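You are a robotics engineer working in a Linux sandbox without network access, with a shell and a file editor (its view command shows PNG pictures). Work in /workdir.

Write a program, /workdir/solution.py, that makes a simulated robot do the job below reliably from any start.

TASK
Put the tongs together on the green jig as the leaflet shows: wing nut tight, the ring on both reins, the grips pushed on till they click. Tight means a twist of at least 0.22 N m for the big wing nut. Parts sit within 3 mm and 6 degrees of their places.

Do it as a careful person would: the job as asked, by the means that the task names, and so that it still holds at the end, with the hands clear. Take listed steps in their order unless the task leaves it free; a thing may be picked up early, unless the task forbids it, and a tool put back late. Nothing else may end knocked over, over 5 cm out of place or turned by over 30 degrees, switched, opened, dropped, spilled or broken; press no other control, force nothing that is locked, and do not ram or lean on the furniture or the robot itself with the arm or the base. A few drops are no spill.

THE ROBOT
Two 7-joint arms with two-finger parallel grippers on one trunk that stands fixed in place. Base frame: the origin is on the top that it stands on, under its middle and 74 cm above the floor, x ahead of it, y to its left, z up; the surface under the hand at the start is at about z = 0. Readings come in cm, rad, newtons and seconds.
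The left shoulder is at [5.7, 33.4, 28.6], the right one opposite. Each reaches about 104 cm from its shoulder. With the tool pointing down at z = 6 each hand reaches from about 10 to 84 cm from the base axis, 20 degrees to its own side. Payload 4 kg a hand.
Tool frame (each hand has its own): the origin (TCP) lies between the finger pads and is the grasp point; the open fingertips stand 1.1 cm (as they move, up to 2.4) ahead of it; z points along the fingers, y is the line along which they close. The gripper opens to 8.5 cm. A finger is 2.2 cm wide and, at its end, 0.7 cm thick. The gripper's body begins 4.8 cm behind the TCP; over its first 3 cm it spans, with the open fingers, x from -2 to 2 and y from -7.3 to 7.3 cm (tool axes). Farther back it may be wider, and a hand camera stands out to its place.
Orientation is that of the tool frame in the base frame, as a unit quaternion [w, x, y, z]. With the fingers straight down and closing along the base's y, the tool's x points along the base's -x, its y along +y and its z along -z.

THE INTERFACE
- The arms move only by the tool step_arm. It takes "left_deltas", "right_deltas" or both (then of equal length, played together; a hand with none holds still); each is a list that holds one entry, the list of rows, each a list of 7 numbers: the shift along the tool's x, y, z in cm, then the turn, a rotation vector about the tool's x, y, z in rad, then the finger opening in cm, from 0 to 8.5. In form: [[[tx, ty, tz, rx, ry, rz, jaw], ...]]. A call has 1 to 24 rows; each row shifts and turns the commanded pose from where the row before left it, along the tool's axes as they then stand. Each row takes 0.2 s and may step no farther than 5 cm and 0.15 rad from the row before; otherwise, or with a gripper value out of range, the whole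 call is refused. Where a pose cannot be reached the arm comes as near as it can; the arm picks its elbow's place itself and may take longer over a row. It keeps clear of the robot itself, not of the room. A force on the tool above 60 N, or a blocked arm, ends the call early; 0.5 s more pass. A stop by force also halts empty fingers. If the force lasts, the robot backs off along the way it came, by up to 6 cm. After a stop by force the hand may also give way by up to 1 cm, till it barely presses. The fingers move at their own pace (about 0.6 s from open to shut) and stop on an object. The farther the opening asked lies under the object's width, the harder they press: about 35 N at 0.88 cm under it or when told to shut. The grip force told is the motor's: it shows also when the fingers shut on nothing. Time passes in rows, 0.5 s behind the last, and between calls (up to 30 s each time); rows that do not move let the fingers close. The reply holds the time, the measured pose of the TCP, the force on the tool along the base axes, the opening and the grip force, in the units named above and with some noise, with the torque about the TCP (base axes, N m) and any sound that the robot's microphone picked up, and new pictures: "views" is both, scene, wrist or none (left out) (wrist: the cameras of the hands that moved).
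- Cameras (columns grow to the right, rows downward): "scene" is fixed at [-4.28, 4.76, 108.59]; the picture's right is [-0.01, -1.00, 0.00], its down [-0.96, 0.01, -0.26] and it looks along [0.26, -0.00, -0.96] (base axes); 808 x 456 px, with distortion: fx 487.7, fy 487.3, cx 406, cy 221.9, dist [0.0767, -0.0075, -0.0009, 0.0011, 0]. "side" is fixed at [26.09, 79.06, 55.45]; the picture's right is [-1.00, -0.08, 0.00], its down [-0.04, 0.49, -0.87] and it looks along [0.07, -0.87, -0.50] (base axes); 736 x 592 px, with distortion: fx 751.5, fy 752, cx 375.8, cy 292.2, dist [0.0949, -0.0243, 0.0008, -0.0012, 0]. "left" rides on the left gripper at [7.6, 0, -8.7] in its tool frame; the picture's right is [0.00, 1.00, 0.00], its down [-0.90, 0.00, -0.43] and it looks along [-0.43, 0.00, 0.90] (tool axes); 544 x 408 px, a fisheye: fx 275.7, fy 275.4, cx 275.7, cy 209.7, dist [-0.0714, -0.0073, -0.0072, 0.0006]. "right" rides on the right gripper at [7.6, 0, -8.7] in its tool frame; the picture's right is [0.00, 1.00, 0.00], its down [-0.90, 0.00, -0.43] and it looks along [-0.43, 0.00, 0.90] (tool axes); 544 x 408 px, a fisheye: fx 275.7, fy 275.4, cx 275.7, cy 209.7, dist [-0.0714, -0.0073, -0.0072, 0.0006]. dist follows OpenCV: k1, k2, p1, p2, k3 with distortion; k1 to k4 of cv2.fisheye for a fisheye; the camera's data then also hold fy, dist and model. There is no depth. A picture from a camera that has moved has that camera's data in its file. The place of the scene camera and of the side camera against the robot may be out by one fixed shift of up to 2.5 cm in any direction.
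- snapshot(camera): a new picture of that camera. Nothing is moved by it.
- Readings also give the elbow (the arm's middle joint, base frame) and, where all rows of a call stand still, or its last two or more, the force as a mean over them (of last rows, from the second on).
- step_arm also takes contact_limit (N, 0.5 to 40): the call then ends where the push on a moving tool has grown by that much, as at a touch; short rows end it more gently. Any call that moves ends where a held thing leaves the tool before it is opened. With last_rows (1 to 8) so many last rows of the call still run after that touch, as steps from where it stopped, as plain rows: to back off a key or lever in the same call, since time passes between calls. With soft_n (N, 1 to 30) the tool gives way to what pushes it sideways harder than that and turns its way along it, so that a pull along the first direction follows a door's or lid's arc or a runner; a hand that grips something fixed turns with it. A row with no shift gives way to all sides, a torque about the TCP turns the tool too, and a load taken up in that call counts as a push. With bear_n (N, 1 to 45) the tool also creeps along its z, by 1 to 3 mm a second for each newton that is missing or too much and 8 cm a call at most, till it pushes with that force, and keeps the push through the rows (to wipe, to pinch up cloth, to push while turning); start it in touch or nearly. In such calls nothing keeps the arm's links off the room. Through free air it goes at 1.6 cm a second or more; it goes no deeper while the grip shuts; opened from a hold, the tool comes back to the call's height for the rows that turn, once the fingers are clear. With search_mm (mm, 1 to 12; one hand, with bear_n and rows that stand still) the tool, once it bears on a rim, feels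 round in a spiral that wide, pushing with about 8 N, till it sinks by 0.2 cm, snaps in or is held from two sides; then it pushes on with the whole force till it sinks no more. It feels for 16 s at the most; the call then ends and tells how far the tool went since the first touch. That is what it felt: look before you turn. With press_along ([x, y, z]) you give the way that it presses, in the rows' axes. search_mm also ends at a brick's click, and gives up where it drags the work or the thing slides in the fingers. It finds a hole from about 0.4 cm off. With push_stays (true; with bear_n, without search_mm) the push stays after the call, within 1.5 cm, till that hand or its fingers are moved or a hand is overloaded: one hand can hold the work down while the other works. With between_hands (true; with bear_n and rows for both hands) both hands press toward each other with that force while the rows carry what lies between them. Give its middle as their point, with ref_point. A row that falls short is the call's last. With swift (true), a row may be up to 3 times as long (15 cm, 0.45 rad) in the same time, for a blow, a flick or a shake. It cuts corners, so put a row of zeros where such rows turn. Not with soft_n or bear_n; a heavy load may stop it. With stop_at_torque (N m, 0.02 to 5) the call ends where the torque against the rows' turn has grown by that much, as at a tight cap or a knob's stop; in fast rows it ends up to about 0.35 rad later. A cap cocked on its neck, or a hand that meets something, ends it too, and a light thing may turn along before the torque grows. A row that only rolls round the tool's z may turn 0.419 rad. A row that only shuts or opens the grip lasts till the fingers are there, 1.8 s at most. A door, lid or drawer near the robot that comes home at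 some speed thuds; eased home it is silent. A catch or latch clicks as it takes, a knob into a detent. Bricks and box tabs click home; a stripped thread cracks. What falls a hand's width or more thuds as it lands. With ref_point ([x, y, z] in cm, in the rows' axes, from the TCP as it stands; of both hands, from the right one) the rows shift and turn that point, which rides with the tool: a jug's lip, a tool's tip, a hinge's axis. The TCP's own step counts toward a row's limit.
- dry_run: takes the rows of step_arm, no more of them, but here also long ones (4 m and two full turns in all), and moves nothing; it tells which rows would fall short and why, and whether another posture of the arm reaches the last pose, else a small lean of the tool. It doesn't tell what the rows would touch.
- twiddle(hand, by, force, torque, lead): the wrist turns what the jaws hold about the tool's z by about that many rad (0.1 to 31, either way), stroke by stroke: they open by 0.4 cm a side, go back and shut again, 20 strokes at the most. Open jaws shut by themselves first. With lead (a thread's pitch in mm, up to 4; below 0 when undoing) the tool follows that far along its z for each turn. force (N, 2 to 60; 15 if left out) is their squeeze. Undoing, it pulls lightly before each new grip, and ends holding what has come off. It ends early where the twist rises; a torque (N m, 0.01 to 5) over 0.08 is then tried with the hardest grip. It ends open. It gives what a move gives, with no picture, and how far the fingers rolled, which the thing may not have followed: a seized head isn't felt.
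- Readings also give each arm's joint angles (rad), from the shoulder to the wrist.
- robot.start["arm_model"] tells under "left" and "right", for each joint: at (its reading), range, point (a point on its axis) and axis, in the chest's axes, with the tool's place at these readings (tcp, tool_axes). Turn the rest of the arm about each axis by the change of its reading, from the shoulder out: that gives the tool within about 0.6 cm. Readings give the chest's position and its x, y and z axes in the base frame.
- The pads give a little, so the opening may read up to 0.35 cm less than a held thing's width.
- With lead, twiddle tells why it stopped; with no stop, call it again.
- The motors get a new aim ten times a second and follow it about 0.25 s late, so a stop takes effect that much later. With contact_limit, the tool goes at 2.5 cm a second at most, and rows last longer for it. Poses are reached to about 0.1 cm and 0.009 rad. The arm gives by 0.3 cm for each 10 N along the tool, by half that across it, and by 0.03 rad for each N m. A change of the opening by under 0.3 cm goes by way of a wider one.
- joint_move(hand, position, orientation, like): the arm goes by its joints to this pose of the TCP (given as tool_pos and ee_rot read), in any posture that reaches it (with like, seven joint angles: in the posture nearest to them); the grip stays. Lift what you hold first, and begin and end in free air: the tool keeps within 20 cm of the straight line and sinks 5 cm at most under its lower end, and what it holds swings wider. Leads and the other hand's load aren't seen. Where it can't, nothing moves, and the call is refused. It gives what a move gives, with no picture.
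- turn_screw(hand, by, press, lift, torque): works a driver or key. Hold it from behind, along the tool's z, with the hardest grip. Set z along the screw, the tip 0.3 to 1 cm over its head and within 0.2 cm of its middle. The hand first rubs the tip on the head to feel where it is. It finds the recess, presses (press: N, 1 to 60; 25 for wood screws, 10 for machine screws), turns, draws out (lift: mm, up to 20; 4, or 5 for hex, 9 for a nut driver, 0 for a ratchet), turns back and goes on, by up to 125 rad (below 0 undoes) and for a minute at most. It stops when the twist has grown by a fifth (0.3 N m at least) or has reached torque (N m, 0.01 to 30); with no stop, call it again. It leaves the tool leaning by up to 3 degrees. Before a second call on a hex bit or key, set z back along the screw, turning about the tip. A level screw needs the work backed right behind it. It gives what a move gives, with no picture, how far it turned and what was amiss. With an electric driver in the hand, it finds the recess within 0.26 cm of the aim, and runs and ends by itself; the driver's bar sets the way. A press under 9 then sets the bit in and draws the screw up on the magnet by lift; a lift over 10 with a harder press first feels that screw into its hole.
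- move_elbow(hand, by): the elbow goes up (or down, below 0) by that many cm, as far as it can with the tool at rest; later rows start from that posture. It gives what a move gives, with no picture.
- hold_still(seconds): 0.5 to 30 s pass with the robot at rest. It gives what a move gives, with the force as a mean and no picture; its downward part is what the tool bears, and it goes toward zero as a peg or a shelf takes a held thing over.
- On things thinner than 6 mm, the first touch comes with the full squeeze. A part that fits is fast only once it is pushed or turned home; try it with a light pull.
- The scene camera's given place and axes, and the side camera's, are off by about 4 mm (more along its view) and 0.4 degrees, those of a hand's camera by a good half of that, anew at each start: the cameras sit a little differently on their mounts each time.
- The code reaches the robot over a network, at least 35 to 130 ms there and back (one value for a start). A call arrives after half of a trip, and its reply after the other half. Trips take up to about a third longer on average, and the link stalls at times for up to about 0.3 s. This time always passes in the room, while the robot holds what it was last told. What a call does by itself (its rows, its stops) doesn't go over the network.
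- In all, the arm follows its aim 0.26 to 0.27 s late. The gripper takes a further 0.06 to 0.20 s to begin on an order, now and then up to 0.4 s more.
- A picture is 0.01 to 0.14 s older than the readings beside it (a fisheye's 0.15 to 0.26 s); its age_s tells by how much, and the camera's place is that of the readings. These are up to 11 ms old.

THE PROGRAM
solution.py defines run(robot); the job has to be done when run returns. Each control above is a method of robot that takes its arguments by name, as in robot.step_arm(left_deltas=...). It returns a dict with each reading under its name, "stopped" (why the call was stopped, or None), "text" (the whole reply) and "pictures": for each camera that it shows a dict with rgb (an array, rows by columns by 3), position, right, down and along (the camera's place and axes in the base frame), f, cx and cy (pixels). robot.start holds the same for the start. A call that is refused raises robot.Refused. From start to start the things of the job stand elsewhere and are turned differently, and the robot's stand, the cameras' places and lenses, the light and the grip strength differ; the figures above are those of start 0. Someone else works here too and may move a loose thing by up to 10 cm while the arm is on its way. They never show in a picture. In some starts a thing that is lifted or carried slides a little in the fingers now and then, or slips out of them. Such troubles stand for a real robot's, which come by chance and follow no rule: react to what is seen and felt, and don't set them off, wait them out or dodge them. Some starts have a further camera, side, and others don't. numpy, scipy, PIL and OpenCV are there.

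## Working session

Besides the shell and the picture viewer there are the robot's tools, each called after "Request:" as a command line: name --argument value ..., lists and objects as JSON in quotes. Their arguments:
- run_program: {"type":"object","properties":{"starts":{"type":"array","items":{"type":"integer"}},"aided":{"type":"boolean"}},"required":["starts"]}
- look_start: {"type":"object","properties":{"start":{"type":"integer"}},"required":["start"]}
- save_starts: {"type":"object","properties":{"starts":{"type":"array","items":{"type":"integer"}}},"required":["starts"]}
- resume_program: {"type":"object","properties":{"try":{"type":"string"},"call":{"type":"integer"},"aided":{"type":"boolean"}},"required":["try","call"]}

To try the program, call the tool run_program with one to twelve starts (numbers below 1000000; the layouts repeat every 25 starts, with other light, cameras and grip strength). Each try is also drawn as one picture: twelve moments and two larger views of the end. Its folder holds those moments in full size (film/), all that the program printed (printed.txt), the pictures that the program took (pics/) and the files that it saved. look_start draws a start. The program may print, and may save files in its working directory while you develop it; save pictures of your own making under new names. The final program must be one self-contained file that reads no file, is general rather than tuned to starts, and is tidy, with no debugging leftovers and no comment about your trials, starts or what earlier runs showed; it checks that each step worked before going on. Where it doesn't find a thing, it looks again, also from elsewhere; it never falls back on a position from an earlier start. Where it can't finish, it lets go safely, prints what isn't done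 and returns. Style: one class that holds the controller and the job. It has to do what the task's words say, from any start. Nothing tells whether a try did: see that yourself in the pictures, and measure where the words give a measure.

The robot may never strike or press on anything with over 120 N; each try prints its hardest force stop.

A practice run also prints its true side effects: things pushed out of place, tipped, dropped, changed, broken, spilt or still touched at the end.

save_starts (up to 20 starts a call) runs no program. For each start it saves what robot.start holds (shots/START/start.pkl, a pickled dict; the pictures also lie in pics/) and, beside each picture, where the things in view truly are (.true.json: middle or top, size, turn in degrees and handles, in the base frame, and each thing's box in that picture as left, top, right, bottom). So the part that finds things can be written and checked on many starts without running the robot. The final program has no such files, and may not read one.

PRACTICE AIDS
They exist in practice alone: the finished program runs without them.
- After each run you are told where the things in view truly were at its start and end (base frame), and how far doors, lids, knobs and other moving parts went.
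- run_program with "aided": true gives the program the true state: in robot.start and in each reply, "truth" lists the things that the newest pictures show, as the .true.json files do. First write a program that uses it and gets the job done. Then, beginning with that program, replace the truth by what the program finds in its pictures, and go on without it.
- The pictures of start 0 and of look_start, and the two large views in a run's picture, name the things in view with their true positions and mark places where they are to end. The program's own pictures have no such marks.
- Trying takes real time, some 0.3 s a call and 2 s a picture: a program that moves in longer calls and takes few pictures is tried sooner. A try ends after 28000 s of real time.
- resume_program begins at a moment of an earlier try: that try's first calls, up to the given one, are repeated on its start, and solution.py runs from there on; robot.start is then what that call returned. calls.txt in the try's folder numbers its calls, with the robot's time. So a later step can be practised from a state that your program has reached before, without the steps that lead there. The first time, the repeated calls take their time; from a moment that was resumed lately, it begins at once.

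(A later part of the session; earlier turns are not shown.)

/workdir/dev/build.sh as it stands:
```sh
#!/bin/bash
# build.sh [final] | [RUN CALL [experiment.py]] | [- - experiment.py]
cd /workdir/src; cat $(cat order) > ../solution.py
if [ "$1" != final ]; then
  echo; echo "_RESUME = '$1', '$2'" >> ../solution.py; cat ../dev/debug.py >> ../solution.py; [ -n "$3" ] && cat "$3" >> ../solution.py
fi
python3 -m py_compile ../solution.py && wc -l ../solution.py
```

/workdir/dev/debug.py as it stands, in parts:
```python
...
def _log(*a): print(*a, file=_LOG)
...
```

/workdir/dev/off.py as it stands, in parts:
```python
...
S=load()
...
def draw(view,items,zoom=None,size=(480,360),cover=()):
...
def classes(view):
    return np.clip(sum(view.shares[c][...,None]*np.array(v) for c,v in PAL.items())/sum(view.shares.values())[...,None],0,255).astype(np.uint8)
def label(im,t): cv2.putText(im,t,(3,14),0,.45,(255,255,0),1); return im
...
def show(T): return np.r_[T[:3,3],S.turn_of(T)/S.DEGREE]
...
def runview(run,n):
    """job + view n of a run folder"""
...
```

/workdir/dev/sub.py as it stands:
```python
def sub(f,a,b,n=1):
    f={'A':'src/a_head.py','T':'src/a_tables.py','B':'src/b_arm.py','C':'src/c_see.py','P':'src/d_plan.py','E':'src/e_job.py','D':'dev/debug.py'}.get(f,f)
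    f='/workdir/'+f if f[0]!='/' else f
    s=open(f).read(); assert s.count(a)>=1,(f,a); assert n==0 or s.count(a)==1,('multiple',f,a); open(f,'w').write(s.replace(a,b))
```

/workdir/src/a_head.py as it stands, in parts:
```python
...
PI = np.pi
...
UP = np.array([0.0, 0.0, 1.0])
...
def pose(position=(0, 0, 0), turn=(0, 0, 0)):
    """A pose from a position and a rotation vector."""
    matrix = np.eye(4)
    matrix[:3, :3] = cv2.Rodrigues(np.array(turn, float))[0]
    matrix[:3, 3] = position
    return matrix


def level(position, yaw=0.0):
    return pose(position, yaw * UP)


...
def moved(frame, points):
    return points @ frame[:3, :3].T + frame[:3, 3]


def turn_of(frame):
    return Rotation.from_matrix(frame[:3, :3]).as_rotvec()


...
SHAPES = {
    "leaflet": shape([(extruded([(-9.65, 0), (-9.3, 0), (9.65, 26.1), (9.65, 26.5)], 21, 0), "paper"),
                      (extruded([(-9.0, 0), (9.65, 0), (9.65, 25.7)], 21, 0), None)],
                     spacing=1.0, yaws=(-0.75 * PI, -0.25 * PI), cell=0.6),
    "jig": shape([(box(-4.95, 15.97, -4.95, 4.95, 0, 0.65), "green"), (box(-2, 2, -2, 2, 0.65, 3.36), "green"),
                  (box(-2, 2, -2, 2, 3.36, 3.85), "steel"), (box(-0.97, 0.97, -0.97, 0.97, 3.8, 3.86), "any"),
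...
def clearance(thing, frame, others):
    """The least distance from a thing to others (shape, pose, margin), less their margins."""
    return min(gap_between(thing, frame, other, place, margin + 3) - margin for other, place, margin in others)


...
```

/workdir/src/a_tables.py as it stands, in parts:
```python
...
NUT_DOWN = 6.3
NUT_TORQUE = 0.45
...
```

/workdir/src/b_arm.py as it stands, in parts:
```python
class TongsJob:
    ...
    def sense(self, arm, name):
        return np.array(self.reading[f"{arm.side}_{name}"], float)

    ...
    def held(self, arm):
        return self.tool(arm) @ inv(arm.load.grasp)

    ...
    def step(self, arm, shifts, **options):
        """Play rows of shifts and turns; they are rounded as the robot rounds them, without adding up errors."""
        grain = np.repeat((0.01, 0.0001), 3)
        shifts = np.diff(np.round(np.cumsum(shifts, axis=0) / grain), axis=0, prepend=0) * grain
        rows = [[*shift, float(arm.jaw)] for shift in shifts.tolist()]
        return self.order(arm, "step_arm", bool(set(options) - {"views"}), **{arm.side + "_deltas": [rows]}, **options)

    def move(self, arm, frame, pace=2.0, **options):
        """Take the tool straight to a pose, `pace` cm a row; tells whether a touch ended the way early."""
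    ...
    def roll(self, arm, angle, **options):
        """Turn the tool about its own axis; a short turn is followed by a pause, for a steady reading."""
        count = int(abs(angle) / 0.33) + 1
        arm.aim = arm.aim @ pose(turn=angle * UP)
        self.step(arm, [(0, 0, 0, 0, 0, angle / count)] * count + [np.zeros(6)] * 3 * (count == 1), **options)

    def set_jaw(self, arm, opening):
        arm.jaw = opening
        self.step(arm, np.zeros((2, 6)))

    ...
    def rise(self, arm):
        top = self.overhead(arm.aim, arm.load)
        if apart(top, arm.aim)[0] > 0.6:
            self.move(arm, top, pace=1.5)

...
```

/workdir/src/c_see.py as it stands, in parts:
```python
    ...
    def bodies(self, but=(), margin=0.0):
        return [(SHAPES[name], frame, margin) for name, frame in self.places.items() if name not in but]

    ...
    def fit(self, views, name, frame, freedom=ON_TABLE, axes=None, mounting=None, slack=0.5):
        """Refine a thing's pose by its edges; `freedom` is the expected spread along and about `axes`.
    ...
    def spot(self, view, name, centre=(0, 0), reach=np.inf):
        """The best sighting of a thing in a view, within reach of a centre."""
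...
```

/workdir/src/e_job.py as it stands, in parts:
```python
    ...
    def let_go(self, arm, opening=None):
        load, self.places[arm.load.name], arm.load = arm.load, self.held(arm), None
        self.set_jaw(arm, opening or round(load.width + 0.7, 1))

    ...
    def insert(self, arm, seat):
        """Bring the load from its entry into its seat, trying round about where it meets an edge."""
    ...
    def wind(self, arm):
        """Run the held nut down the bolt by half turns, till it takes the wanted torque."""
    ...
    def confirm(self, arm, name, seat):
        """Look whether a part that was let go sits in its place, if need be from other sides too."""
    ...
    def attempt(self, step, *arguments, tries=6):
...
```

```bash
cd /workdir; sed -n 37,44p runs/032_start2/log.txt | cut -c1-150; cat > /tmp/v.py <<'EOF'
import sys; sys.path.insert(0,'/workdir/dev')
from off import *
ims=[]
for n in (12,13,14):
    j,v=runview('032_start2',n)
    j2,_=runview('032_start2',15); j.places={k:x for k,x in j2.places.items() if k not in('peg board',)}
    f=j.spot(v,'peg board'); print(n,f.quality,f.seen,f.support,f.contrast,S.clearance(S.SHAPES['peg board'],f.pose,j.bodies()))
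    ims.append(cv2.resize(draw(v,list(j.places.items())+[('peg board',f.pose)]),(720,480))); 
    if n==12: ims.append(cv2.resize(classes(v),(720,480)))
cv2.imwrite('/tmp/o.png',np.vstack([np.hstack(ims[:2]),np.hstack(ims[2:])]))
EOF
python3 /tmp/v.py; sed -n 323,392p runs/032_start4/log.txt | cut -c1-210 | awk 'NR<14 || NR>62'
```

```text
  spot v12 leaflet  [5.51 27.62 0.00|0.0 0.0 -8.3] q0.69 seen0.53 
  spot v12 lower half  [-10.02 -14.52 2.58|0.0 0.0 -18.6] q0.74 seen0.90 T[ -2.5  -17.75   2.6 ] y-65 t90 T[ -0.7  -12.45   2.6 ] y177 t90
  spot v12 upper half  [-8.62 -10.34 2.58|0.0 0.0 -18.4] q0.74 seen0.89 T[ -2.5  -17.75   2.6 ] y-65 t90 T[ -0.7  -12.45   2.6 ] y177 t90
  spot v12 first grip  [38.02 5.58 1.10|0.0 0.0 13.5] q0.81 seen0.91 T[ 42.4  -17.45   1.1 ] y30 t90 T[38.1   5.55  1.1 ] y14 t90
  spot v12 second grip  [42.33 -17.39 1.10|0.0 0.0 29.7] q0.76 seen0.91 T[ 42.4  -17.45   1.1 ] y30 t90 T[38.1   5.55  1.1 ] y14 t90
  spot v12 peg board  [-26.38 -0.70 0.00|0.0 0.0 153.3] q0.60 seen1.00 T[-26.5   -0.75   1.4 ] y-26 t0
  spot v13 peg board  [-6.22 -14.59 0.00|0.0 0.0 177.7] q0.37 seen0.29 T[-26.5   -0.75   1.4 ] y-26 t0
  spot v14 peg board  [4.66 -16.49 0.00|0.0 0.0 72.0] q0.60 seen0.34 T[-26.5   -0.75   1.4 ] y-26 t0
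12 0.5995110944794696 1.0 0.49274803958635227 0.848624889230077 3.0
13 0.3680479473674374 0.29239766081871343 0.6613097264802237 0.13953102535136366 -0.444116676412861
14 0.5974837693312346 0.3391812865497076 0.7700474992576979 0.739345197664925 -0.2
   #200 r step1  [0.02 -0.08 11.39|-0.2 0.1 119.7] e [-0.01  0.02 -0.11] F [0.3 0.8 0.1] Tz -0.01 w 1.76 g39 held [-0.02 -0.01 8.79|-0.1 0.1 119.9] 
   #201 r step11 cont=3 [0.05 -0.06 9.76|-0.3 -0.1 119.7] e [ 0.01 -0.01  0.26] F [ 0.3 -0.2  0.7] Tz 0.0 w 1.76 g39 held [0.01 0.01 7.16|-0.1 -0.1 119.9] the force on the tool changed by as much as was asked; 
   #202 r step10 bear=3 [0.03 0.00 9.68|-0.1 0.3 -60.3] e [ 0.06  0.02 -0.08] F [1.7 3.4 4. ] Tz 0.0 w 1.76 g39 held [0.07 -0.05 7.08|0.1 0.3 -60.1] 
   #203 r step2  [0.00 -0.01 9.66|-0.1 0.1 -60.4] e [-0.01  0.03 -0.02] F [0.1 0.4 0. ] Tz 0.0 w 5.94 g0  
   #204 r step10  [0.16 -0.06 9.59|-0.2 0.1 120.1] e [-0.06 -0.13 -0.09] F [ 0.  -1.2  0.3] Tz 0.01 w 5.94 g0  
   #205 r step1  [0.13 -0.16 8.96|-0.3 0.1 119.9] e [-0.16 -0.13 -0.13] F [ 0.6  0.9 -0.2] Tz 0.0 w 5.94 g0  
   #206 r step2  [0.13 -0.15 8.95|-0.4 -0.0 119.9] e [-0.15 -0.13 -0.14] F [-0.8  0.2  1.1] Tz -0.01 w 1.79 g39 held [0.10 -0.08 6.35|-0.2 -0.0 120.0] 
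   #207 r step10 stop=0.3 [-0.02 0.00 8.89|0.2 -0.1 -60.3] e [ 0.    0.02 -0.2 ] F [-0.2  1.2  0.8] Tz 0.05 w 1.79 g38 held [0.04 -0.05 6.29|0.4 -0.1 -60.1] 
   #208 r step2  [0.09 -0.02 8.80|0.5 -0.5 -60.3] e [-0.02 -0.09 -0.29] F [-0.6  0.3 -1.2] Tz -0.02 w 6.04 g0  
   #209 r step10  [0.14 -0.07 8.99|-0.6 0.1 120.1] e [-0.07 -0.14 -0.1 ] F [-0.4  0.  -0.3] Tz 0.02 w 6.04 g0  
   #210 r step1  [0.14 -0.12 8.97|-0.5 0.3 120.0] e [-0.12 -0.14 -0.12] F [-0.5  0.  -0.1] Tz -0.01 w 6.04 g0  
   #211 r step2  [0.12 -0.11 8.96|-0.5 0.3 120.0] e [-0.11 -0.12 -0.13] F [-0.9  0.4  0.6] Tz -0.02 w 1.8 g39 held [0.10 -0.05 6.36|-0.4 0.3 120.1] 
   #212 r step10 stop=0.3 [-0.03 -0.05 8.92|0.5 0.1 -60.4] e [-0.05  0.03 -0.17] F [-0.3  3.1  0.5] Tz -0.01 w 1.8 g39 held [0.04 -0.09 6.32|0.7 0.1 -60.2] 
   #262 r step10 stop=0.3 [0.02 -0.08 8.97|-0.3 0.2 90.4] e [-0.08 -0.02 -0.12] F [-0.1  0.1  1.1] Tz -0.03 w 1.72 g39 held [0.02 -0.01 6.37|-0.2 0.2 90.6] the torque grew by the amount asked; the commanded pos
   #263 r step8 stop=0.3 [0.01 -0.08 9.11|-0.4 0.2 85.0] e [0.   0.01 0.14] F [ 0.5 -0.3  3.5] Tz -0.03 w 1.77 g38 held [0.02 -0.01 6.51|-0.2 0.2 85.2] the torque grew by the amount asked; the commanded pose is
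   #264 r step8 stop=0.3 [-0.02 -0.08 9.19|-0.6 0.3 54.9] e [0.   0.03 0.08] F [-1.1  0.   1. ] Tz -0.12 w 1.81 g39 held [0.03 -0.03 6.59|-0.4 0.3 55.1] the torque grew by the amount asked; the commanded pose i
   #265 r step7 stop=0.3 [-0.01 -0.06 9.28|-0.5 0.4 46.9] e [ 0.02 -0.01  0.09] F [-0.7  0.3  2.5] Tz -0.14 w 1.77 g39 held [0.04 -0.02 6.68|-0.4 0.4 47.1] the torque grew by the amount asked; the commanded pos
   #266 r step6 stop=0.3 [0.04 0.00 9.39|-0.8 0.5 35.4] e [ 0.06 -0.05  0.11] F [-0.9 -0.6  1.5] Tz -0.15 w 1.74 g38 held [0.10 0.02 6.79|-0.6 0.5 35.6] the torque grew by the amount asked; the commanded pose i
   #268 r step2  [0.04 0.03 9.69|-0.6 0.4 28.6] e [-0.02 -0.02  0.01] F [-0.3 -0.2 -0.2] Tz 0.03 w 2.48 g0  
   #268 r step6 stop=0.3 [0.04 0.03 9.69|-0.6 0.4 28.6] e [0.03 0.   0.3 ] F [-0.3 -0.2 -0.2] Tz 0.03 w 2.48 g0  
SETBACK RuntimeError('the wing nut has left the fingers')
```

View /tmp/o.png

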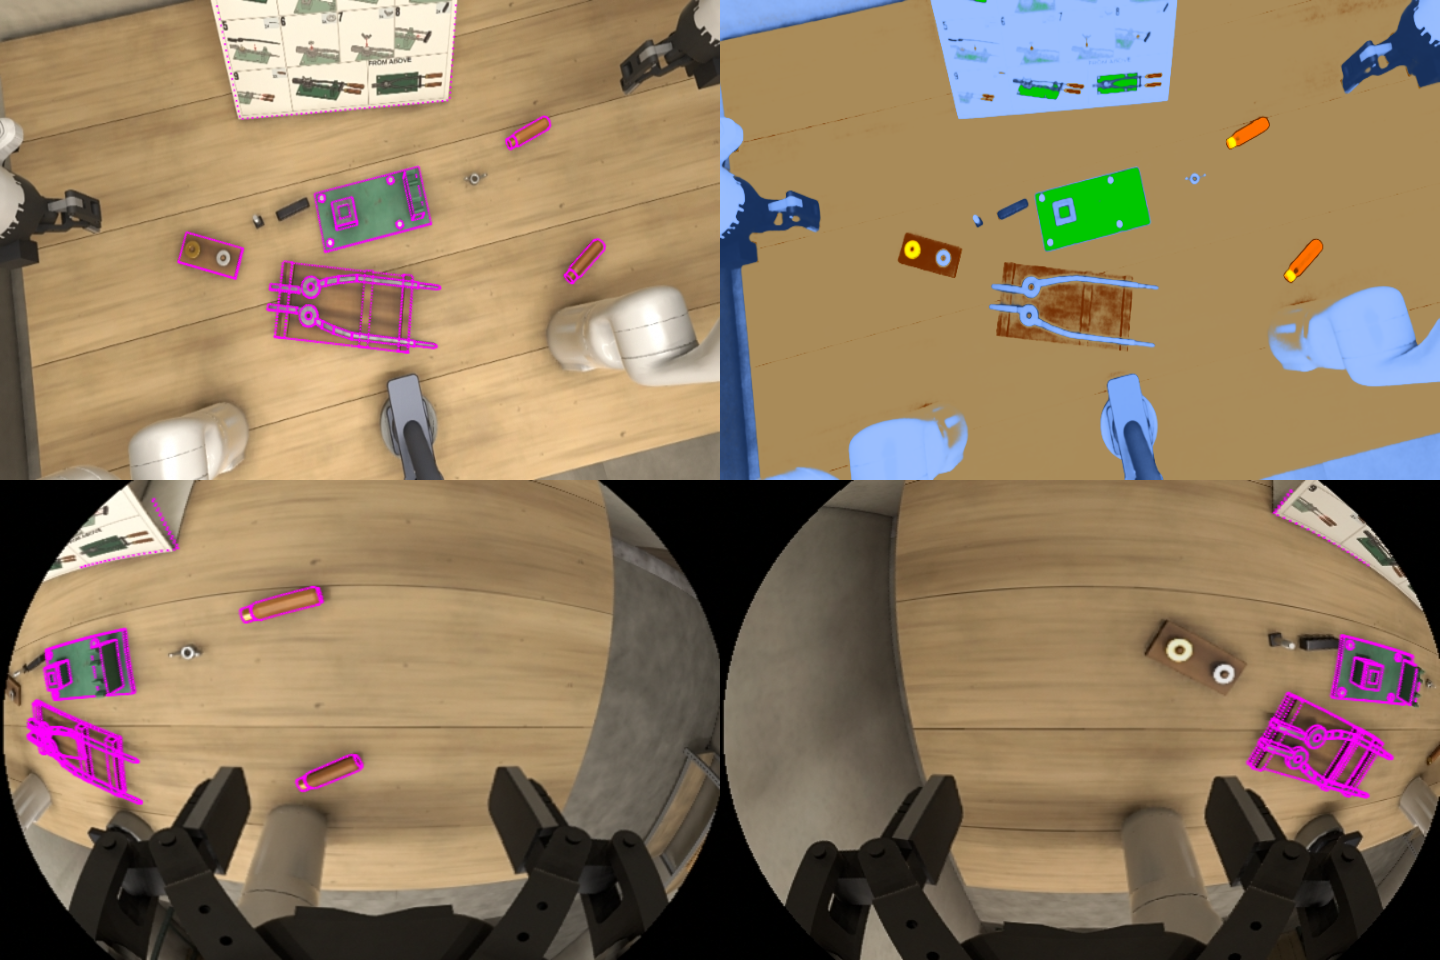

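```bash
cd /workdir; grep -E "#2[0-6][0-9] r step[0-9]+ stop" runs/032_start4/log.txt | sed -E 's/ held.*\] / /; s/e \[[^]]*\]//' | cut -c1-150; sed -n 383,386p runs/032_start4/log.txt | cut -c1-20; tail -n 22 runs/032_start4/calls.txt | head -0; grep -nE "^ *25[0-9]|^ *26[0-9]" runs/032_start4/calls.txt | cut -c1-160 | head -20
```

```text
   #207 r step10 stop=0.3 [-0.02 0.00 8.89|0.2 -0.1 -60.3]  F [-0.2  1.2  0.8] Tz 0.05 w 1.79 g38 
   #212 r step10 stop=0.3 [-0.03 -0.05 8.92|0.5 0.1 -60.4]  F [-0.3  3.1  0.5] Tz -0.01 w 1.8 g39 
   #217 r step10 stop=0.3 [0.04 -0.06 8.88|0.1 -0.0 -60.3]  F [ 1.7  2.6 -2.2] Tz 0.02 w 1.8 g39 
   #222 r step10 stop=0.3 [-0.03 -0.03 8.90|0.4 0.1 -60.4]  F [1.6 1.1 0. ] Tz 0.01 w 1.81 g39 
   #227 r step10 stop=0.3 [-0.02 -0.02 8.92|0.2 0.3 -60.1]  F [1.9 0.5 0.6] Tz 0.04 w 1.8 g39 
   #232 r step10 stop=0.3 [0.00 -0.04 8.89|0.3 0.1 -60.1]  F [ 1.7  2.2 -1.5] Tz 0.04 w 1.81 g39 
   #237 r step10 stop=0.3 [0.00 -0.09 8.91|0.3 0.1 -60.3]  F [-1.4  0.8 -3.2] Tz 0.02 w 1.82 g39 
   #242 r step10 stop=0.3 [0.02 -0.06 8.89|0.2 -0.2 -60.3]  F [-0.1  0.   0.5] Tz -0.01 w 1.81 g38 
   #247 r step10 stop=0.3 [0.03 -0.09 8.87|0.5 -0.0 -60.3]  F [ 0.   3.4 -0.3] Tz 0.02 w 1.79 g39 
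   #252 r step10 stop=0.3 [0.02 -0.02 8.90|0.5 -0.3 -60.1]  F [ 0.5  1.3 -1.6] Tz 0.08 w 1.74 g39 
   #257 r step10 stop=0.3 [-0.05 0.04 8.93|-0.2 0.3 -60.6]  F [0.7 3.1 0.4] Tz 0.07 w 1.75 g39 
   #262 r step10 stop=0.3 [0.02 -0.08 8.97|-0.3 0.2 90.4]  F [-0.1  0.1  1.1] Tz -0.03 w 1.72 g39 the torque grew by the amount asked; the commanded p
   #263 r step8 stop=0.3 [0.01 -0.08 9.11|-0.4 0.2 85.0]  F [ 0.5 -0.3  3.5] Tz -0.03 w 1.77 g38 the torque grew by the amount asked; the commanded po
   #264 r step8 stop=0.3 [-0.02 -0.08 9.19|-0.6 0.3 54.9]  F [-1.1  0.   1. ] Tz -0.12 w 1.81 g39 the torque grew by the amount asked; the commanded p
   #265 r step7 stop=0.3 [-0.01 -0.06 9.28|-0.5 0.4 46.9]  F [-0.7  0.3  2.5] Tz -0.14 w 1.77 g39 the torque grew by the amount asked; the commanded p
   #266 r step6 stop=0.3 [0.04 0.00 9.39|-0.8 0.5 35.4]  F [-0.9 -0.6  1.5] Tz -0.15 w 1.74 g38 the torque grew by the amount asked; the commanded pos
   #268 r step6 stop=0.3 [0.04 0.03 9.69|-0.6 0.4 28.6]  F [-0.3 -0.2 -0.2] Tz 0.03 w 2.48 g0  
   #260 r step1  [0.
   #261 r step2  [0.
   #262 r step10 sto
   #263 r step8 stop
250:250 707.1 s step_arm
251:251 708.8 s step_arm
252:252 711.7 s step_arm
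253:253 713.2 s step_arm
254:254 716.2 s step_arm
255:255 717.1 s step_arm
256:256 718.5 s step_arm
257:257 721.4 s step_arm
258:258 722.8 s step_arm
259:259 725.7 s step_arm
260:260 726.5 s step_arm
261:261 728.1 s step_arm
262:262 729.4 s step_arm
263:263 730.3 s step_arm
264:264 731.5 s step_arm
265:265 732.5 s step_arm
266:266 733.6 s step_arm
267:267 734.7 s step_arm
268:268 736.5 s step_arm
269:269 737.6 s step_arm
```

```bash
cd /workdir; cat > /tmp/e.py <<'EOF'
from sub import sub
sub('C','''max(lying[2, 3], 0.5) + 0.5, axis=2)''','''lying[2, 3] + 0.4, axis=2)''')
sub('C','''others) > -0.45)''','''others) > -0.25)''')
sub('B','''        """Turn the tool about its own axis; a short turn is followed by a pause, for a steady reading."""
        count = int(abs(angle) / 0.33) + 1
        arm.aim = arm.aim @ pose(turn=angle * UP)
        self.step(arm, [(0, 0, 0, 0, 0, angle / count)] * count + [np.zeros(6)] * 3 * (count == 1), **options)
''','''        """Turn the tool about its own axis; tells whether it was stopped."""
        count = int(abs(angle) / 0.33) + 1
        arm.aim = arm.aim @ pose(turn=angle * UP)
        return self.step(arm, [(0, 0, 0, 0, 0, angle / count)] * count, **options)
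''')
sub('E','''        for _ in range(120):
            turned = (turn_of(inv(start) @ arm.aim)[2] + 1) % (2 * PI) - 1
            twist = self.sense(arm, "ft_torque")[2]
            if twist > NUT_TORQUE:
                return
            if turned < PI - 0.03:
                self.roll(arm, min(PI - turned, PI if twist < 0.12 else 0.1), stop_at_torque=0.3)
            else:
                self.let_go(arm, 6.0)
                self.roll(arm, -turned)
                self.move(arm, start)
                arm.load = load
                self.set_jaw(arm, 0.0)
        raise''','''        for _ in range(24):
            self.let_go(arm, 6.0)
            self.roll(arm, -PI)
            self.move(arm, start)
            arm.load = load
            self.set_jaw(arm, 0.0)
            if self.roll(arm, PI, stop_at_torque=0.2):
                turned = (turn_of(inv(start) @ arm.aim)[2] + 1) % (2 * PI) - 1
                for angle in [*np.arange(turned + 0.1, PI, 0.1), PI]:
                    self.move(arm, start @ pose(turn=angle * UP))
                    if self.sense(arm, "ft_torque")[2] > NUT_TORQUE:
                        return
        raise''')
sub('D','''                _log("SETBACK", repr(e)[:300]); raise
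        return super().attempt(logged, *a, **k)
''','''                _log("SETBACK", repr(e)[:300]); raise
        return super().attempt(logged, *a, **k)
    def recover(self):
        if _BUDGET[0] < 0: raise _Abort()
        try: super().recover()
        except Exception as e:
            _log("SETBACK in recover", repr(e)[:300]); raise
class _Abort(BaseException): pass
_BUDGET = [1]
_print = print
def print(*a, **k):
    _print(*a, **k)
    if not k and str(a[0]).startswith("Trying again") and "no longer" not in a[0] and "left the" not in a[0]: _BUDGET[0] -= 1
''')
sub('D','''    except Exception: _log(_tb''','''    except _Abort: print("ABORTED")
    except Exception: _log(_tb''')
EOF
PYTHONPATH=dev python3 /tmp/e.py; python3 /tmp/v.py; dev/build.sh 032_start4 175
```

```text
12 0.5995110944794696 1.0 0.49274803958635227 0.848624889230077 3.0
13 0.0 0.8011695906432749 0.45990472440091285 -0.10797947003947153 -0.6200000000000002
14 0.4766018161085769 1.0 0.46666342977191483 0.49979138422745506 3.0

1278 ../solution.py
```

```bash
cd /workdir; cat > /tmp/v.py <<'EOF'
import sys; sys.path.insert(0,'/workdir/dev')
from off import *
ims=[]
for run,n in (('032_start2',12),('032_start2',14),('032_start4',35)):
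    j,v=runview(run,n)
    j2,_=runview(run,15); j.places={k:x for k,x in j2.places.items() if k not in('peg board',) and 'washer' not in k}
    f=j.spot(v,'peg board'); print(n,f.quality,f.seen,f.support,f.contrast,show(f.pose))
    ims.append(draw(v,[('peg board',f.pose)],zoom=12)); 
    v.rgb=classes(v)[...,::-1]; ims.append(draw(v,[('peg board',f.pose)],zoom=12))
cv2.imwrite('/tmp/o.png',np.vstack([np.hstack(ims[::2]),np.hstack(ims[1::2])]))
EOF
python3 /tmp/v.py; grep -h -A12 '"peg board"' shots/2/pics/000_scene.true.json | tr -d '\n ' | cut -c1-2000 | grep -o '"pegboard".\{200\}'
```

```text
12 0.5995110944794696 1.0 0.49274803958635227 0.848624889230077 [33.87 30.28  0.    0.    0.   63.25]
14 0.4766018161085769 1.0 0.46666342977191483 0.49979138422745506 [33.85 30.62  0.    0.    0.   63.95]
35 0.5397585474934972 1.0 0.4897115754885086 0.656534815505137 [33.07 18.97  0.    0.    0.   60.14]
"pegboard","centre":[33.8,30.5,1.4],"size":[11.0,5.0,2.8],"yaw":-116.0,"tilt":0,"foot_top_z":[0.0,2.8],"box":[200,221,271,265]},{"name":"leaflet","centre":[62.0,-1.1,13.3],"size":[42.0,19.3,26.5],"yaw":-98.0,"t
```

View /tmp/o.png

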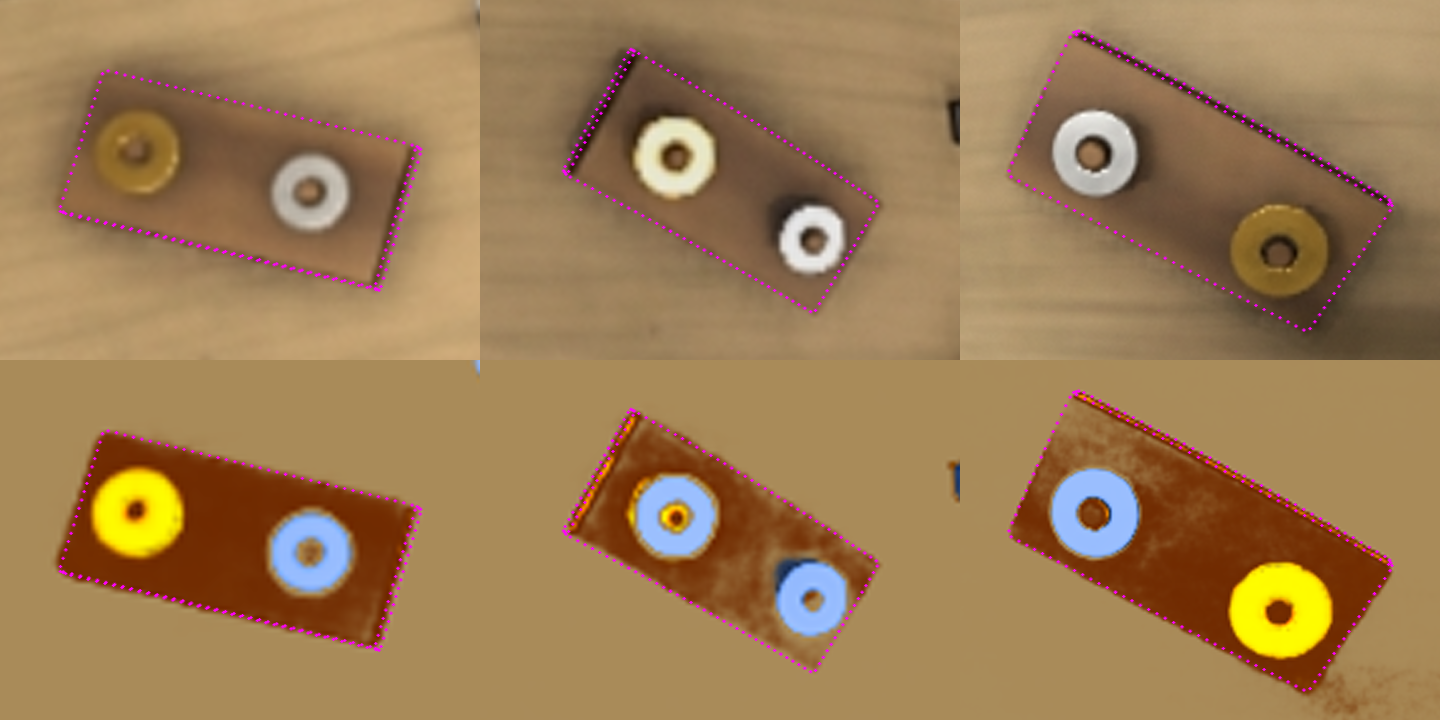

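Request:
resume_program --try "032_start4" --call 175 --aided true

```text
start 4: the program ran to its end; ended at 924 s after 130 calls; force stops 0; side effects: none; picture: runs/033_start4/film.png
truly, at the start (base frame, cm): pivot bolt middle [25.7, 31.7, 2.2], turned -155.0 degrees; grooved tong half middle [19.0, -12.8, 2.6], turned -128.0 degrees; brass washer middle [34.5, 21.5, 2.3], turned -120.0 degrees; grooved tong half middle [24.5, -11.9, 2.6], turned 115.0 degrees; steel washer middle [31.5, 16.3, 2.3], turned -120.0 degrees; rein ring middle [16.6, 12.8, 1.0], turned 109.0 degrees; big wing nut middle [34.3, -27.4, 1.1], turned -148.0 degrees; wooden grip middle [20.2, -46.0, 1.1], turned -115.0 degrees; wooden grip middle [36.8, -46.5, 1.1], turned -96.0 degrees; peg board middle [33.0, 18.9, 1.4], turned -120.0 degrees; leaflet middle [62.3, -8.5, 13.3], turned -105.0 degrees; tong rest middle [21.5, -10.7, 1.1], turned -81.0 degrees
truly, at the end (base frame, cm): pivot bolt middle [34.5, -1.0, 5.5], turned 176.0 degrees; grooved tong half middle [33.9, -9.1, 5.1], turned -45.0 degrees; brass washer middle [34.5, -1.0, 5.0], turned -121.0 degrees; grooved tong half middle [35.1, -9.1, 5.1], turned 134.0 degrees; steel washer middle [34.5, -1.0, 6.2], turned -120.0 degrees; rein ring middle [16.6, 12.8, 1.0], turned 109.0 degrees; big wing nut middle [34.5, -1.0, 7.4], turned 150.0 degrees; wooden grip middle [20.2, -46.0, 1.1], turned -115.0 degrees; wooden grip middle [36.8, -46.5, 1.1], turned -96.0 degrees; peg board middle [33.0, 18.9, 1.4], turned -120.0 degrees
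Trying again: the wing nut does not sit in its place.
Trying again: the wing nut is nowhere to be seen.
ABORTED
```

```bash
cd /workdir; awk '/step10 stop/{n++} n>=11' runs/033_start4/log.txt | sed -E 's/ held.*\] / /; s/e \[[^]]*\]//' | cut -c1-190 | head -48
```

```text
   #250 r step10 stop=0.2 [0.06 -0.09 8.99|0.1 0.3 -60.7]  F [-1.3 -4.5  1.2] Tz 0.06 w 1.71 g38 
   #251 r step2  [0.11 -0.08 8.98|0.1 0.4 -60.9]  F [ 0.6 -0.6  0. ] Tz 0.01 w 6.01 g0  
   #252 r step10  [-0.12 0.01 9.11|0.2 -0.5 119.7]  F [-0.2  0.2  0.4] Tz 0.02 w 6.01 g0  
   #253 r step1  [-0.08 0.00 9.07|0.0 -0.4 119.5]  F [-0.4  0.6 -0.2] Tz 0.01 w 6.01 g0  
   #254 r step2  [-0.02 0.03 9.07|-0.2 -0.4 119.5]  F [ 0.7 -2.4  0.2] Tz 0.02 w 1.69 g38 
   #255 r step10 stop=0.2 [0.04 0.04 9.13|-0.3 0.2 72.8]  F [-0.6 -0.9  1.4] Tz -0.16 w 1.69 g38 the torque grew by the amount asked; the commanded pose is now the mea
   #256 r step1  [0.05 0.05 9.15|-0.3 -0.2 67.9]  F [-0.9 -3.3  2.5] Tz 0.21 w 1.69 g39 
   #257 r step1  [0.06 0.03 9.17|0.1 -0.2 62.4]  F [ 0.1 -2.7  2.5] Tz 0.27 w 1.74 g40 
   #258 r step1  [0.04 0.03 9.20|-0.0 -0.3 56.5]  F [-1.9 -3.9  6.9] Tz 0.26 w 1.76 g39 
   #259 r step1  [0.02 0.01 9.22|-0.4 -0.3 50.9]  F [-0.2 -2.5  5.7] Tz 0.18 w 1.76 g38 
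   #260 r step1  [0.03 -0.01 9.24|0.0 -0.4 44.8]  F [-1.6 -2.9  5.9] Tz 0.16 w 1.76 g39 
   #261 r step1  [0.05 -0.02 9.27|-0.1 -0.3 39.0]  F [-0.9 -2.8  5.9] Tz 0.08 w 1.76 g38 
   #262 r step1  [0.04 -0.02 9.27|-0.1 -0.3 34.0]  F [-0.4 -3.3  6.4] Tz 0.37 w 1.76 g39 
   #263 r step1  [0.04 -0.02 9.27|-0.1 -0.3 28.4]  F [-1.5 -2.3  7.5] Tz 0.5 w 1.76 g39 
   #264 r step2  [0.04 -0.02 9.27|-0.1 -0.3 28.5]  F [ 0.6 -0.2  0.7] Tz -0.04 w 3.04 g0  
   #265 r step3  [0.13 0.00 12.13|0.1 -0.2 27.4]  F [ 0.1 -0.6 -1. ] Tz -0.03 w 3.04 g0  
   #266 r step2  [0.12 0.02 12.16|0.1 -0.2 27.4]  F [ 0.2  0.5 -0.3] Tz 0.0 w 8.52 g0  
   #267 r step2  [0.12 0.02 12.16|0.1 -0.2 27.4]  F [-0.3  0.2  0.1] Tz 0.02 w 8.52 g0  
  fit v58 wing nut [-0.05 -0.03 6.28|1.2 0.6 27.9] d [-0.06 0.00 -0.02|1.1 0.8 -0.4] q0.24 s0.30 c0.11 seen0.79 T[ 0.04 -0.03  7.4 ] y240 t0
   #268 r join  [-0.04 0.04 16.92|-0.2 -0.2 90.1]  F [0.5 0.2 0. ] Tz -0.01 w 8.52 g0  
   #269 r step2  [-0.03 0.02 16.90|-0.3 -0.2 90.0]  F [-0.2  0.7 -0.3] Tz 0.04 w 8.52 g0  
   #270 r step2  [-0.04 0.02 16.91|-0.2 -0.2 90.0]  F [-0.5  0.   0. ] Tz 0.02 w 8.52 g0  
  fit v59 wing nut [-0.02 -0.11 6.30|-0.2 -0.4 32.1] d [-0.06 -0.09 -0.00|-0.3 -0.2 3.8] q0.21 s0.31 c-0.00 seen0.79 T[ 0.04 -0.03  7.4 ] y240 t0
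   #271 r join  [-0.01 0.01 16.88|-0.3 0.0 -135.0]  F [ 1.5  0.6 -0.1] Tz 0.0 w 8.52 g0  
   #272 r step2  [-0.01 0.02 16.88|-0.3 0.0 -135.0]  F [-0.9  0.9  0. ] Tz 0.01 w 8.52 g0  
   #273 r step2  [-0.01 0.02 16.88|-0.3 0.0 -135.0]  F [-0.2  0.4  0.3] Tz 0.0 w 8.52 g0  
  fit v60 wing nut [0.09 0.04 6.27|0.7 -1.1 27.9] d [0.10 -0.01 -0.03|0.6 -0.9 -0.4] q0.30 s0.45 c-0.05 seen0.79 T[ 0.04 -0.03  7.4 ] y240 t0
   #274 r join  [-0.02 0.00 16.90|0.1 -0.0 -44.9]  F [-0.3 -0.4 -0.5] Tz -0.02 w 8.52 g0  
   #275 r step2  [-0.03 0.00 16.91|0.1 -0.0 -45.0]  F [ 0.2 -0.1 -0.4] Tz 0.0 w 8.52 g0  
   #276 r step2  [-0.03 0.00 16.91|0.1 -0.0 -45.0]  F [ 0.1  0.4 -0.4] Tz -0.01 w 8.52 g0  
  fit v61 wing nut [0.01 -0.00 6.22|0.9 -0.4 21.7] d [0.01 -0.01 -0.08|0.8 -0.3 -6.6] q0.29 s0.44 c-0.09 seen0.77 T[ 0.04 -0.03  7.4 ] y240 t0
SETBACK RuntimeError('the wing nut does not sit in its place')
   #277 r join  [-0.01 -0.02 16.95|0.2 0.0 89.8]  F [ 0.4 -0.3 -0.2] Tz 0.01 w 8.52 g0  
   #278 r step2  [-0.02 -0.03 16.95|0.2 0.0 89.8]  F [ 0.3  0.3 -0.5] Tz -0.01 w 8.52 g0  
   #279 r step2  [-0.02 -0.03 16.95|0.2 0.0 89.8]  F [-0.8  0.1 -0.6] Tz 0.01 w 8.52 g0  
  fit v62 wing nut [-0.10 -0.57 6.93|-14.6 -2.2 40.9] d [-0.36 -0.45 0.63|-14.7 -2.0 12.6] q0.25 s0.30 c0.14 seen0.82 T[ 0.04 -0.03  7.4 ] y240 t0
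  spot v62 wing nut r2 [1.73 -1.58 -0.00|-0.0 -0.4 -117.1] q0.00 seen0.37 T[ 0.04 -0.03  7.4 ] y240 t0
  spot v62 wing nut r13 [-8.37 1.72 -0.01|-0.3 1.1 125.4] q0.05 seen0.17 T[ 0.04 -0.03  7.4 ] y240 t0
   #280 r join  [0.01 0.01 16.91|0.0 0.0 -134.7]  F [-0.2 -0.3  0.4] Tz 0.01 w 8.52 g0  
   #281 r step2  [0.01 0.01 16.91|0.0 0.0 -134.7]  F [ 0.4  0.2 -0.2] Tz -0.02 w 8.52 g0  
   #282 r step2  [0.01 0.01 16.91|0.0 0.0 -134.7]  F [-0.1 -0.4 -0.2] Tz 0.01 w 8.52 g0  
  fit v63 wing nut [0.30 -0.15 6.07|2.9 -12.0 32.0] d [0.19 -0.28 -0.23|2.8 -11.9 3.7] q0.31 s0.41 c0.06 seen0.74 T[ 0.04 -0.03  7.4 ] y240 t0
  spot v63 wing nut r2 [1.94 1.75 -0.00|0.2 0.0 88.8] q0.00 seen0.44 T[ 0.04 -0.03  7.4 ] y240 t0
  spot v63 wing nut r13 [-2.47 -3.91 0.86|99.9 13.4 -116.9] q0.00 seen0.28 T[ 0.04 -0.03  7.4 ] y240 t0
   #283 r join  [42.01 0.56 29.94|0.2 0.1 -89.8]  F [ 0.7 -0.2 -0.3] Tz 0.0 w 8.52 g0  
  spot v64 wing nut  [-14.65 27.93 -0.03|-2.2 1.8 103.1] q0.39 seen0.74 T[ 0.04 -0.03  7.4 ] y240 t0
   #285 r join  [42.01 0.57 29.94|0.2 0.1 -89.8]  F [ 0.  -0.3 -0.1] Tz 0.01 w 8.52 g0  
   #286 r step2  [42.00 0.57 29.94|0.2 0.1 -89.8]  F [0.4 0.4 0.5] Tz 0.01 w 8.52 g0  
```

```bash
cd /workdir; grep -B1 "^STEP mount" runs/032_start4/log.txt | grep fit | cut -c1-200; cat > /tmp/v.py <<'EOF'
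import sys; sys.path.insert(0,'/workdir/dev')
from off import *
ims=[]
for n in (58,59,60,61):
    j,v=runview('033_start4',n); J=j.places['jig']
    fs=[j.fit([v],'wing nut',J@S.level((0,0,6.3),y),S.IN_SEAT,slack=.3) for y in np.arange(12)*np.pi/12]; print(np.array([f.quality for f in fs]))
    f=max(fs,key=S.quality); print(f.support,f.contrast,show(np.linalg.inv(J)@f.pose))
    ims.append(draw(v,[('wing nut',f.pose)],zoom=30,size=(400,300)))
for n in (34,40,46,52):
    j,v=runview('032_start4',n); J=j.places['jig']; nm=[k for k in S.PARTS if k not in j.mounted][0]
    ims.append(label(draw(v,[(nm,j.places[nm])] ,zoom=30,size=(400,300)),nm))
cv2.imwrite('/tmp/o.png',np.vstack([np.hstack(ims[:4]),np.hstack(ims[4:])]))
EOF
python3 /tmp/v.py
```

```text
  fit v26 bolt [-0.17 -0.29 3.40|3.1 3.1 90.8] d [-0.29 0.17 0.02|3.1 3.1 0.8] q0.44 s0.53 c0.23 seen0.75 T[ 0.04 -0.03  5.5 ] y-88 t0
  fit v34 lower half [0.15 0.05 4.94|-0.9 0.3 -0.6] d [0.15 0.05 -0.14|-0.9 0.3 -0.6] q0.57 s0.58 c0.54 seen0.71 T[ 8.34 -0.62  5.1 ] y-3 t90 T[ 10.95 -10.01   2.6 ] y128 t90
  fit v40 brass washer [0.08 0.01 5.14|1.5 -0.0 90.1] d [0.01 -0.08 0.19|1.5 -0.0 0.1] q0.84 s0.82 c0.87 seen0.76 T[-0.06 -0.03  5.1 ] y-31 t0
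  fit v46 upper half [0.10 -0.07 4.98|0.7 0.1 0.1] d [0.10 -0.07 -0.10|0.7 0.1 0.1] q0.60 s0.62 c0.55 seen0.75 T[ 8.24 -0.62  5.1 ] y-1 t90 T[8.24 0.48 5.1 ] y180 t90
  fit v52 steel washer [-0.02 -0.15 6.23|-0.1 -2.2 90.2] d [-0.15 0.02 0.18|-0.1 -2.2 0.2] q0.56 s0.75 c0.11 seen0.80 T[ 0.04 -0.03  6.2 ] y-31 t0
[0.29 0.3  0.25 0.3  0.46 0.27 0.25 0.23 0.26 0.22 0.22 0.26]
0.5644122978459375 0.21834475416168928 [-0.04 -0.03  6.25  0.6   1.19 59.69]
[0.23 0.24 0.22 0.36 0.44 0.41 0.2  0.2  0.21 0.21 0.2  0.21]
0.5033810116405644 0.30339905489882957 [-0.03 -0.08  6.3   0.05  0.95 60.53]
[0.33 0.31 0.3  0.36 0.48 0.36 0.26 0.26 0.3  0.29 0.27 0.34]
0.6174826296493139 0.16971477271437604 [ 0.07  0.04  6.28  0.93 -0.79 60.71]
[0.35 0.32 0.3  0.49 0.52 0.52 0.3  0.32 0.31 0.32 0.34 0.35]
0.6700446525536603 0.18358446106341164 [-0.01  0.07  6.28  1.79  0.2  60.28]
```

View /tmp/o.png

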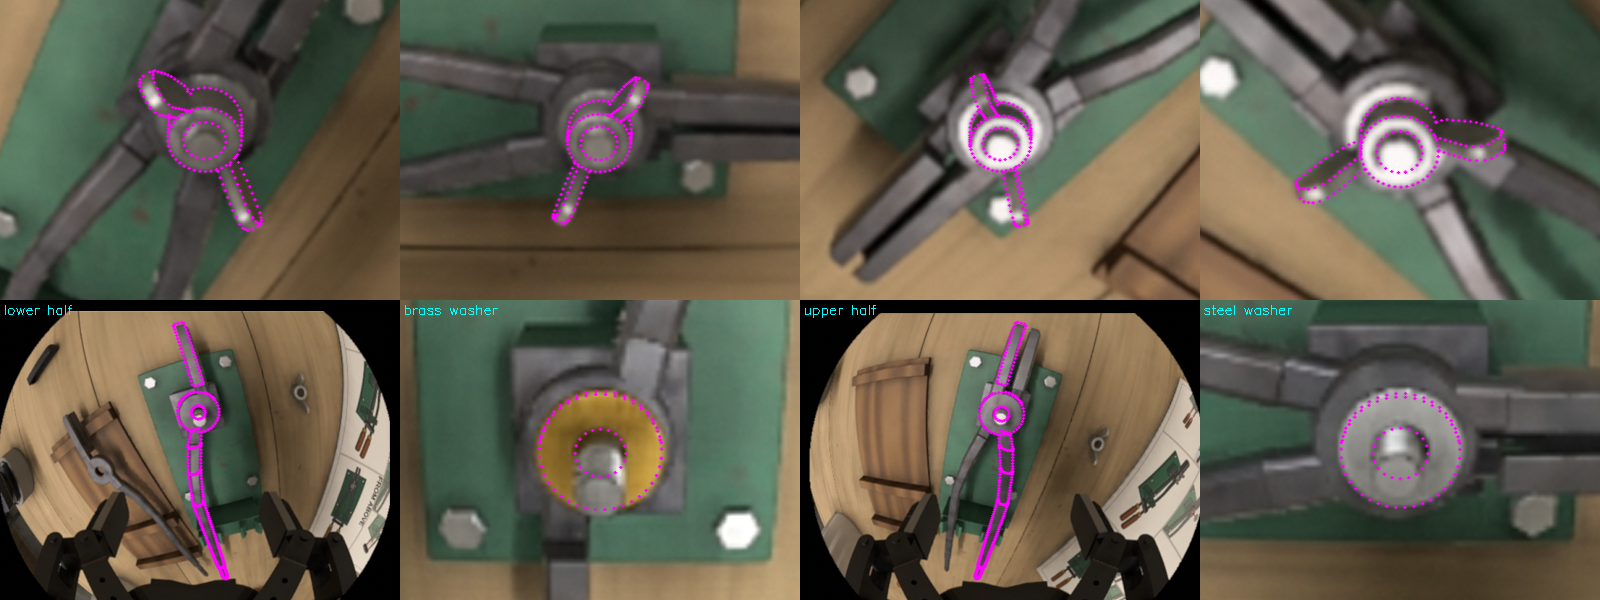

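```bash
cd /workdir; sed -n 137,142p runs/032_start4/log.txt | grep fit | cut -c1-220; cat > /tmp/e.py <<'EOF'
from sub import sub
sub('E','''        if name == "wing nut":
            self.wind(arm)
            seat = self.held(arm)
            seat[:3, 3] = moved(self.places["jig"], NUT_DOWN * UP)
        self.let_go(arm, 3.0 if name == "wing nut" else None)
        self.rise(arm)
        self.confirm(arm, name, seat)
''','''        if name == "wing nut":
            self.wind(arm)
            self.let_go(arm, 3.0)
            self.rise(arm)
        else:
            self.let_go(arm)
            self.rise(arm)
            self.confirm(arm, name, seat)
''')
EOF
PYTHONPATH=dev python3 /tmp/e.py; dev/build.sh 032_start4 175
```

```text
  fit v28 lower half [3.70 -16.19 2.58|0.0 0.0 9.5] d [-0.03 0.05 0.00|0.0 0.0 -0.0] q0.52 s0.54 c0.48 seen0.67 T[ 11.86 -15.51   2.6 ] y-38 t90 T[ 10.95 -10.01   2.6 ] y205 t90

1279 ../solution.py
```

Request:
resume_program --try "032_start4" --call 175 --aided true

```text
start 4: the program ran to its end; ended at 1005 s after 151 calls; force stops 0; side effects: none; picture: runs/034_start4/film.png
truly, at the start (base frame, cm): pivot bolt middle [25.7, 31.7, 2.2], turned -155.0 degrees; grooved tong half middle [19.0, -12.8, 2.6], turned -128.0 degrees; brass washer middle [34.5, 21.5, 2.3], turned -120.0 degrees; grooved tong half middle [24.5, -11.9, 2.6], turned 115.0 degrees; steel washer middle [31.5, 16.3, 2.3], turned -120.0 degrees; rein ring middle [16.6, 12.8, 1.0], turned 109.0 degrees; big wing nut middle [34.3, -27.4, 1.1], turned -148.0 degrees; wooden grip middle [20.2, -46.0, 1.1], turned -115.0 degrees; wooden grip middle [36.8, -46.5, 1.1], turned -96.0 degrees; peg board middle [33.0, 18.9, 1.4],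 turned -120.0 degrees; leaflet middle [62.3, -8.5, 13.3], turned -105.0 degrees; tong rest middle [21.5, -10.7, 1.1], turned -81.0 degrees
truly, at the end (base frame, cm): pivot bolt middle [34.5, -1.0, 5.5], turned 176.0 degrees; grooved tong half middle [33.9, -9.2, 5.1], turned -47.0 degrees; grooved tong half middle [35.0, -9.1, 5.1], turned 132.0 degrees; steel washer middle [34.5, -1.0, 6.2], turned -120.0 degrees; rein ring middle [16.6, 12.8, 1.0], turned 109.0 degrees; big wing nut middle [34.5, -1.0, 7.4], turned 178.0 degrees; wooden grip middle [20.2, -46.0, 1.1], turned -115.0 degrees; wooden grip middle [36.8, -46.5, 1.1], turned -96.0 degrees; peg board middle [33.0, 18.9, 1.4], turned -120.0 degrees
Trying again: the ring is no longer where it was.
Trying again: the ring is no longer where it was.
Trying again: the ring is no longer where it was.
Trying again: the ring is no longer where it was.
Trying again: the ring is no longer where it was.
Giving up: the ring is no longer where it was. Not in place: ring, first grip, second grip.
```

```bash
cd /workdir; awk '/STEP mount ring/{n++} n==1' runs/034_start4/log.txt | sed -E 's/ held.*\] / /; s/e \[[^]]*\]//' | cut -c1-190 | head -48; cat > /tmp/v.py <<'EOF'
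import sys,glob; sys.path.insert(0,'/workdir/dev')
from off import *
ims=[]
for run,n,nm in (('034_start4',58,'ring'),('034_start4',59,'ring'),('032_start4',28,'lower half')):
    j,v=runview(run,n)
    f=j.fit([v],nm,j.places[nm]); print(f.quality,f.support,f.contrast,f.seen)
    ims.append(draw(v,[(nm,f.pose)],zoom=40,size=(520,400)))
    v.rgb=classes(v)[...,::-1]; ims.append(draw(v,[(nm,f.pose)],zoom=40,size=(520,400)))
cv2.imwrite('/tmp/o.png',np.vstack([np.hstack(ims[::2]),np.hstack(ims[1::2])]))
EOF
python3 /tmp/v.py
```

```text
STEP mount ring call 271 t 729 real 366 cpu 11
   #272 r join  [42.02 0.53 29.99|-0.2 0.2 -89.8]  F [-0.2  0.4  0.2] Tz -0.02 w 3.06 g0  
   #273 l join  [-13.68 -17.93 12.43|0.3 -0.0 45.1]  F [-1.  -0.6  0.5] Tz 0.01 w 8.46 g0  
   #274 l step2  [-13.67 -17.92 12.44|0.3 -0.0 45.1]  F [-0.3  0.6 -0.9] Tz -0.02 w 8.46 g0  
   #275 l step2  [-13.67 -17.92 12.44|0.3 -0.0 45.1]  F [ 0.7 -0.2 -0.3] Tz -0.02 w 8.46 g0  
  fit v59 ring [-13.77 -17.95 1.00|0.0 0.0 -160.7] d [0.12 -0.03 0.00|0.0 0.0 -1.9] q0.67 s0.72 c0.54 seen1.00 T[-13.74 -17.94   1.  ] y199 t0
  spot v59 ring r2 [-13.77 -17.95 1.00|0.0 0.0 -160.8] q0.67 seen1.00 T[-13.74 -17.94   1.  ] y199 t0
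  fit v59 peg board [-20.06 -1.20 0.00|0.0 0.0 148.7] d [0.29 -0.16 0.00|0.0 0.0 -1.2] q0.64 s0.63 c0.66 seen0.70 T[-19.86  -1.55   1.4 ] y-30 t0
  spot v59 peg board r2 [-20.00 -1.14 0.00|0.0 0.0 150.1] q0.64 seen0.68 T[-19.86  -1.55   1.4 ] y-30 t0
  spot v59 peg board r13 [-20.00 -1.14 0.00|0.0 0.0 150.1] q0.64 seen0.68 T[-19.86  -1.55   1.4 ] y-30 t0
 PICK ring right cost 1.1 open 8.1 grasp [-0.00 0.00 1.07|0.0 0.0 -0.0] goal [17.10 0.00 5.08|0.0 0.0 180.0]
   #276 l join  [-43.93 0.40 30.03|-0.1 0.0 -89.9]  F [ 0.5 -0.4 -0.2] Tz 0.0 w 8.46 g0  
   #277 r join  [-13.74 -17.95 12.38|0.2 -0.0 -160.8]  F [-0.1  0.2 -0.7] Tz 0.03 w 3.06 g0  
   #278 r step16 cont=6 [-13.85 -18.00 4.44|0.2 -0.0 -160.8]  F [-0.1 -0.3  0.6] Tz 0.0 w 8.11 g0  
   #279 r step2  [-13.86 -17.99 4.49|0.2 -0.1 -160.8]  F [0.5 0.4 0.4] Tz 0.0 w 8.11 g0  
  fit v60 ring [-13.74 -17.89 1.00|0.0 0.0 -161.2] d [-0.05 -0.04 0.00|0.0 0.0 -0.4] q0.39 s0.48 c0.16 seen1.00 T[-13.74 -17.94   1.  ] y199 t0
SETBACK RuntimeError('the ring is no longer where it was')
   #280 r step6  [-13.79 -17.91 12.28|0.1 -0.1 -160.8]  F [ 0.2  0.6 -0.7] Tz 0.02 w 8.11 g0  
0.6498568890750464 0.7565360988927529 0.40093873283373155 0.8316831683168316
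0.665439182562602 0.7204117835799316 0.5371697801888331 1.0
0.5196846127722814 0.5363360701721347 0.48083121217262387 0.665
```

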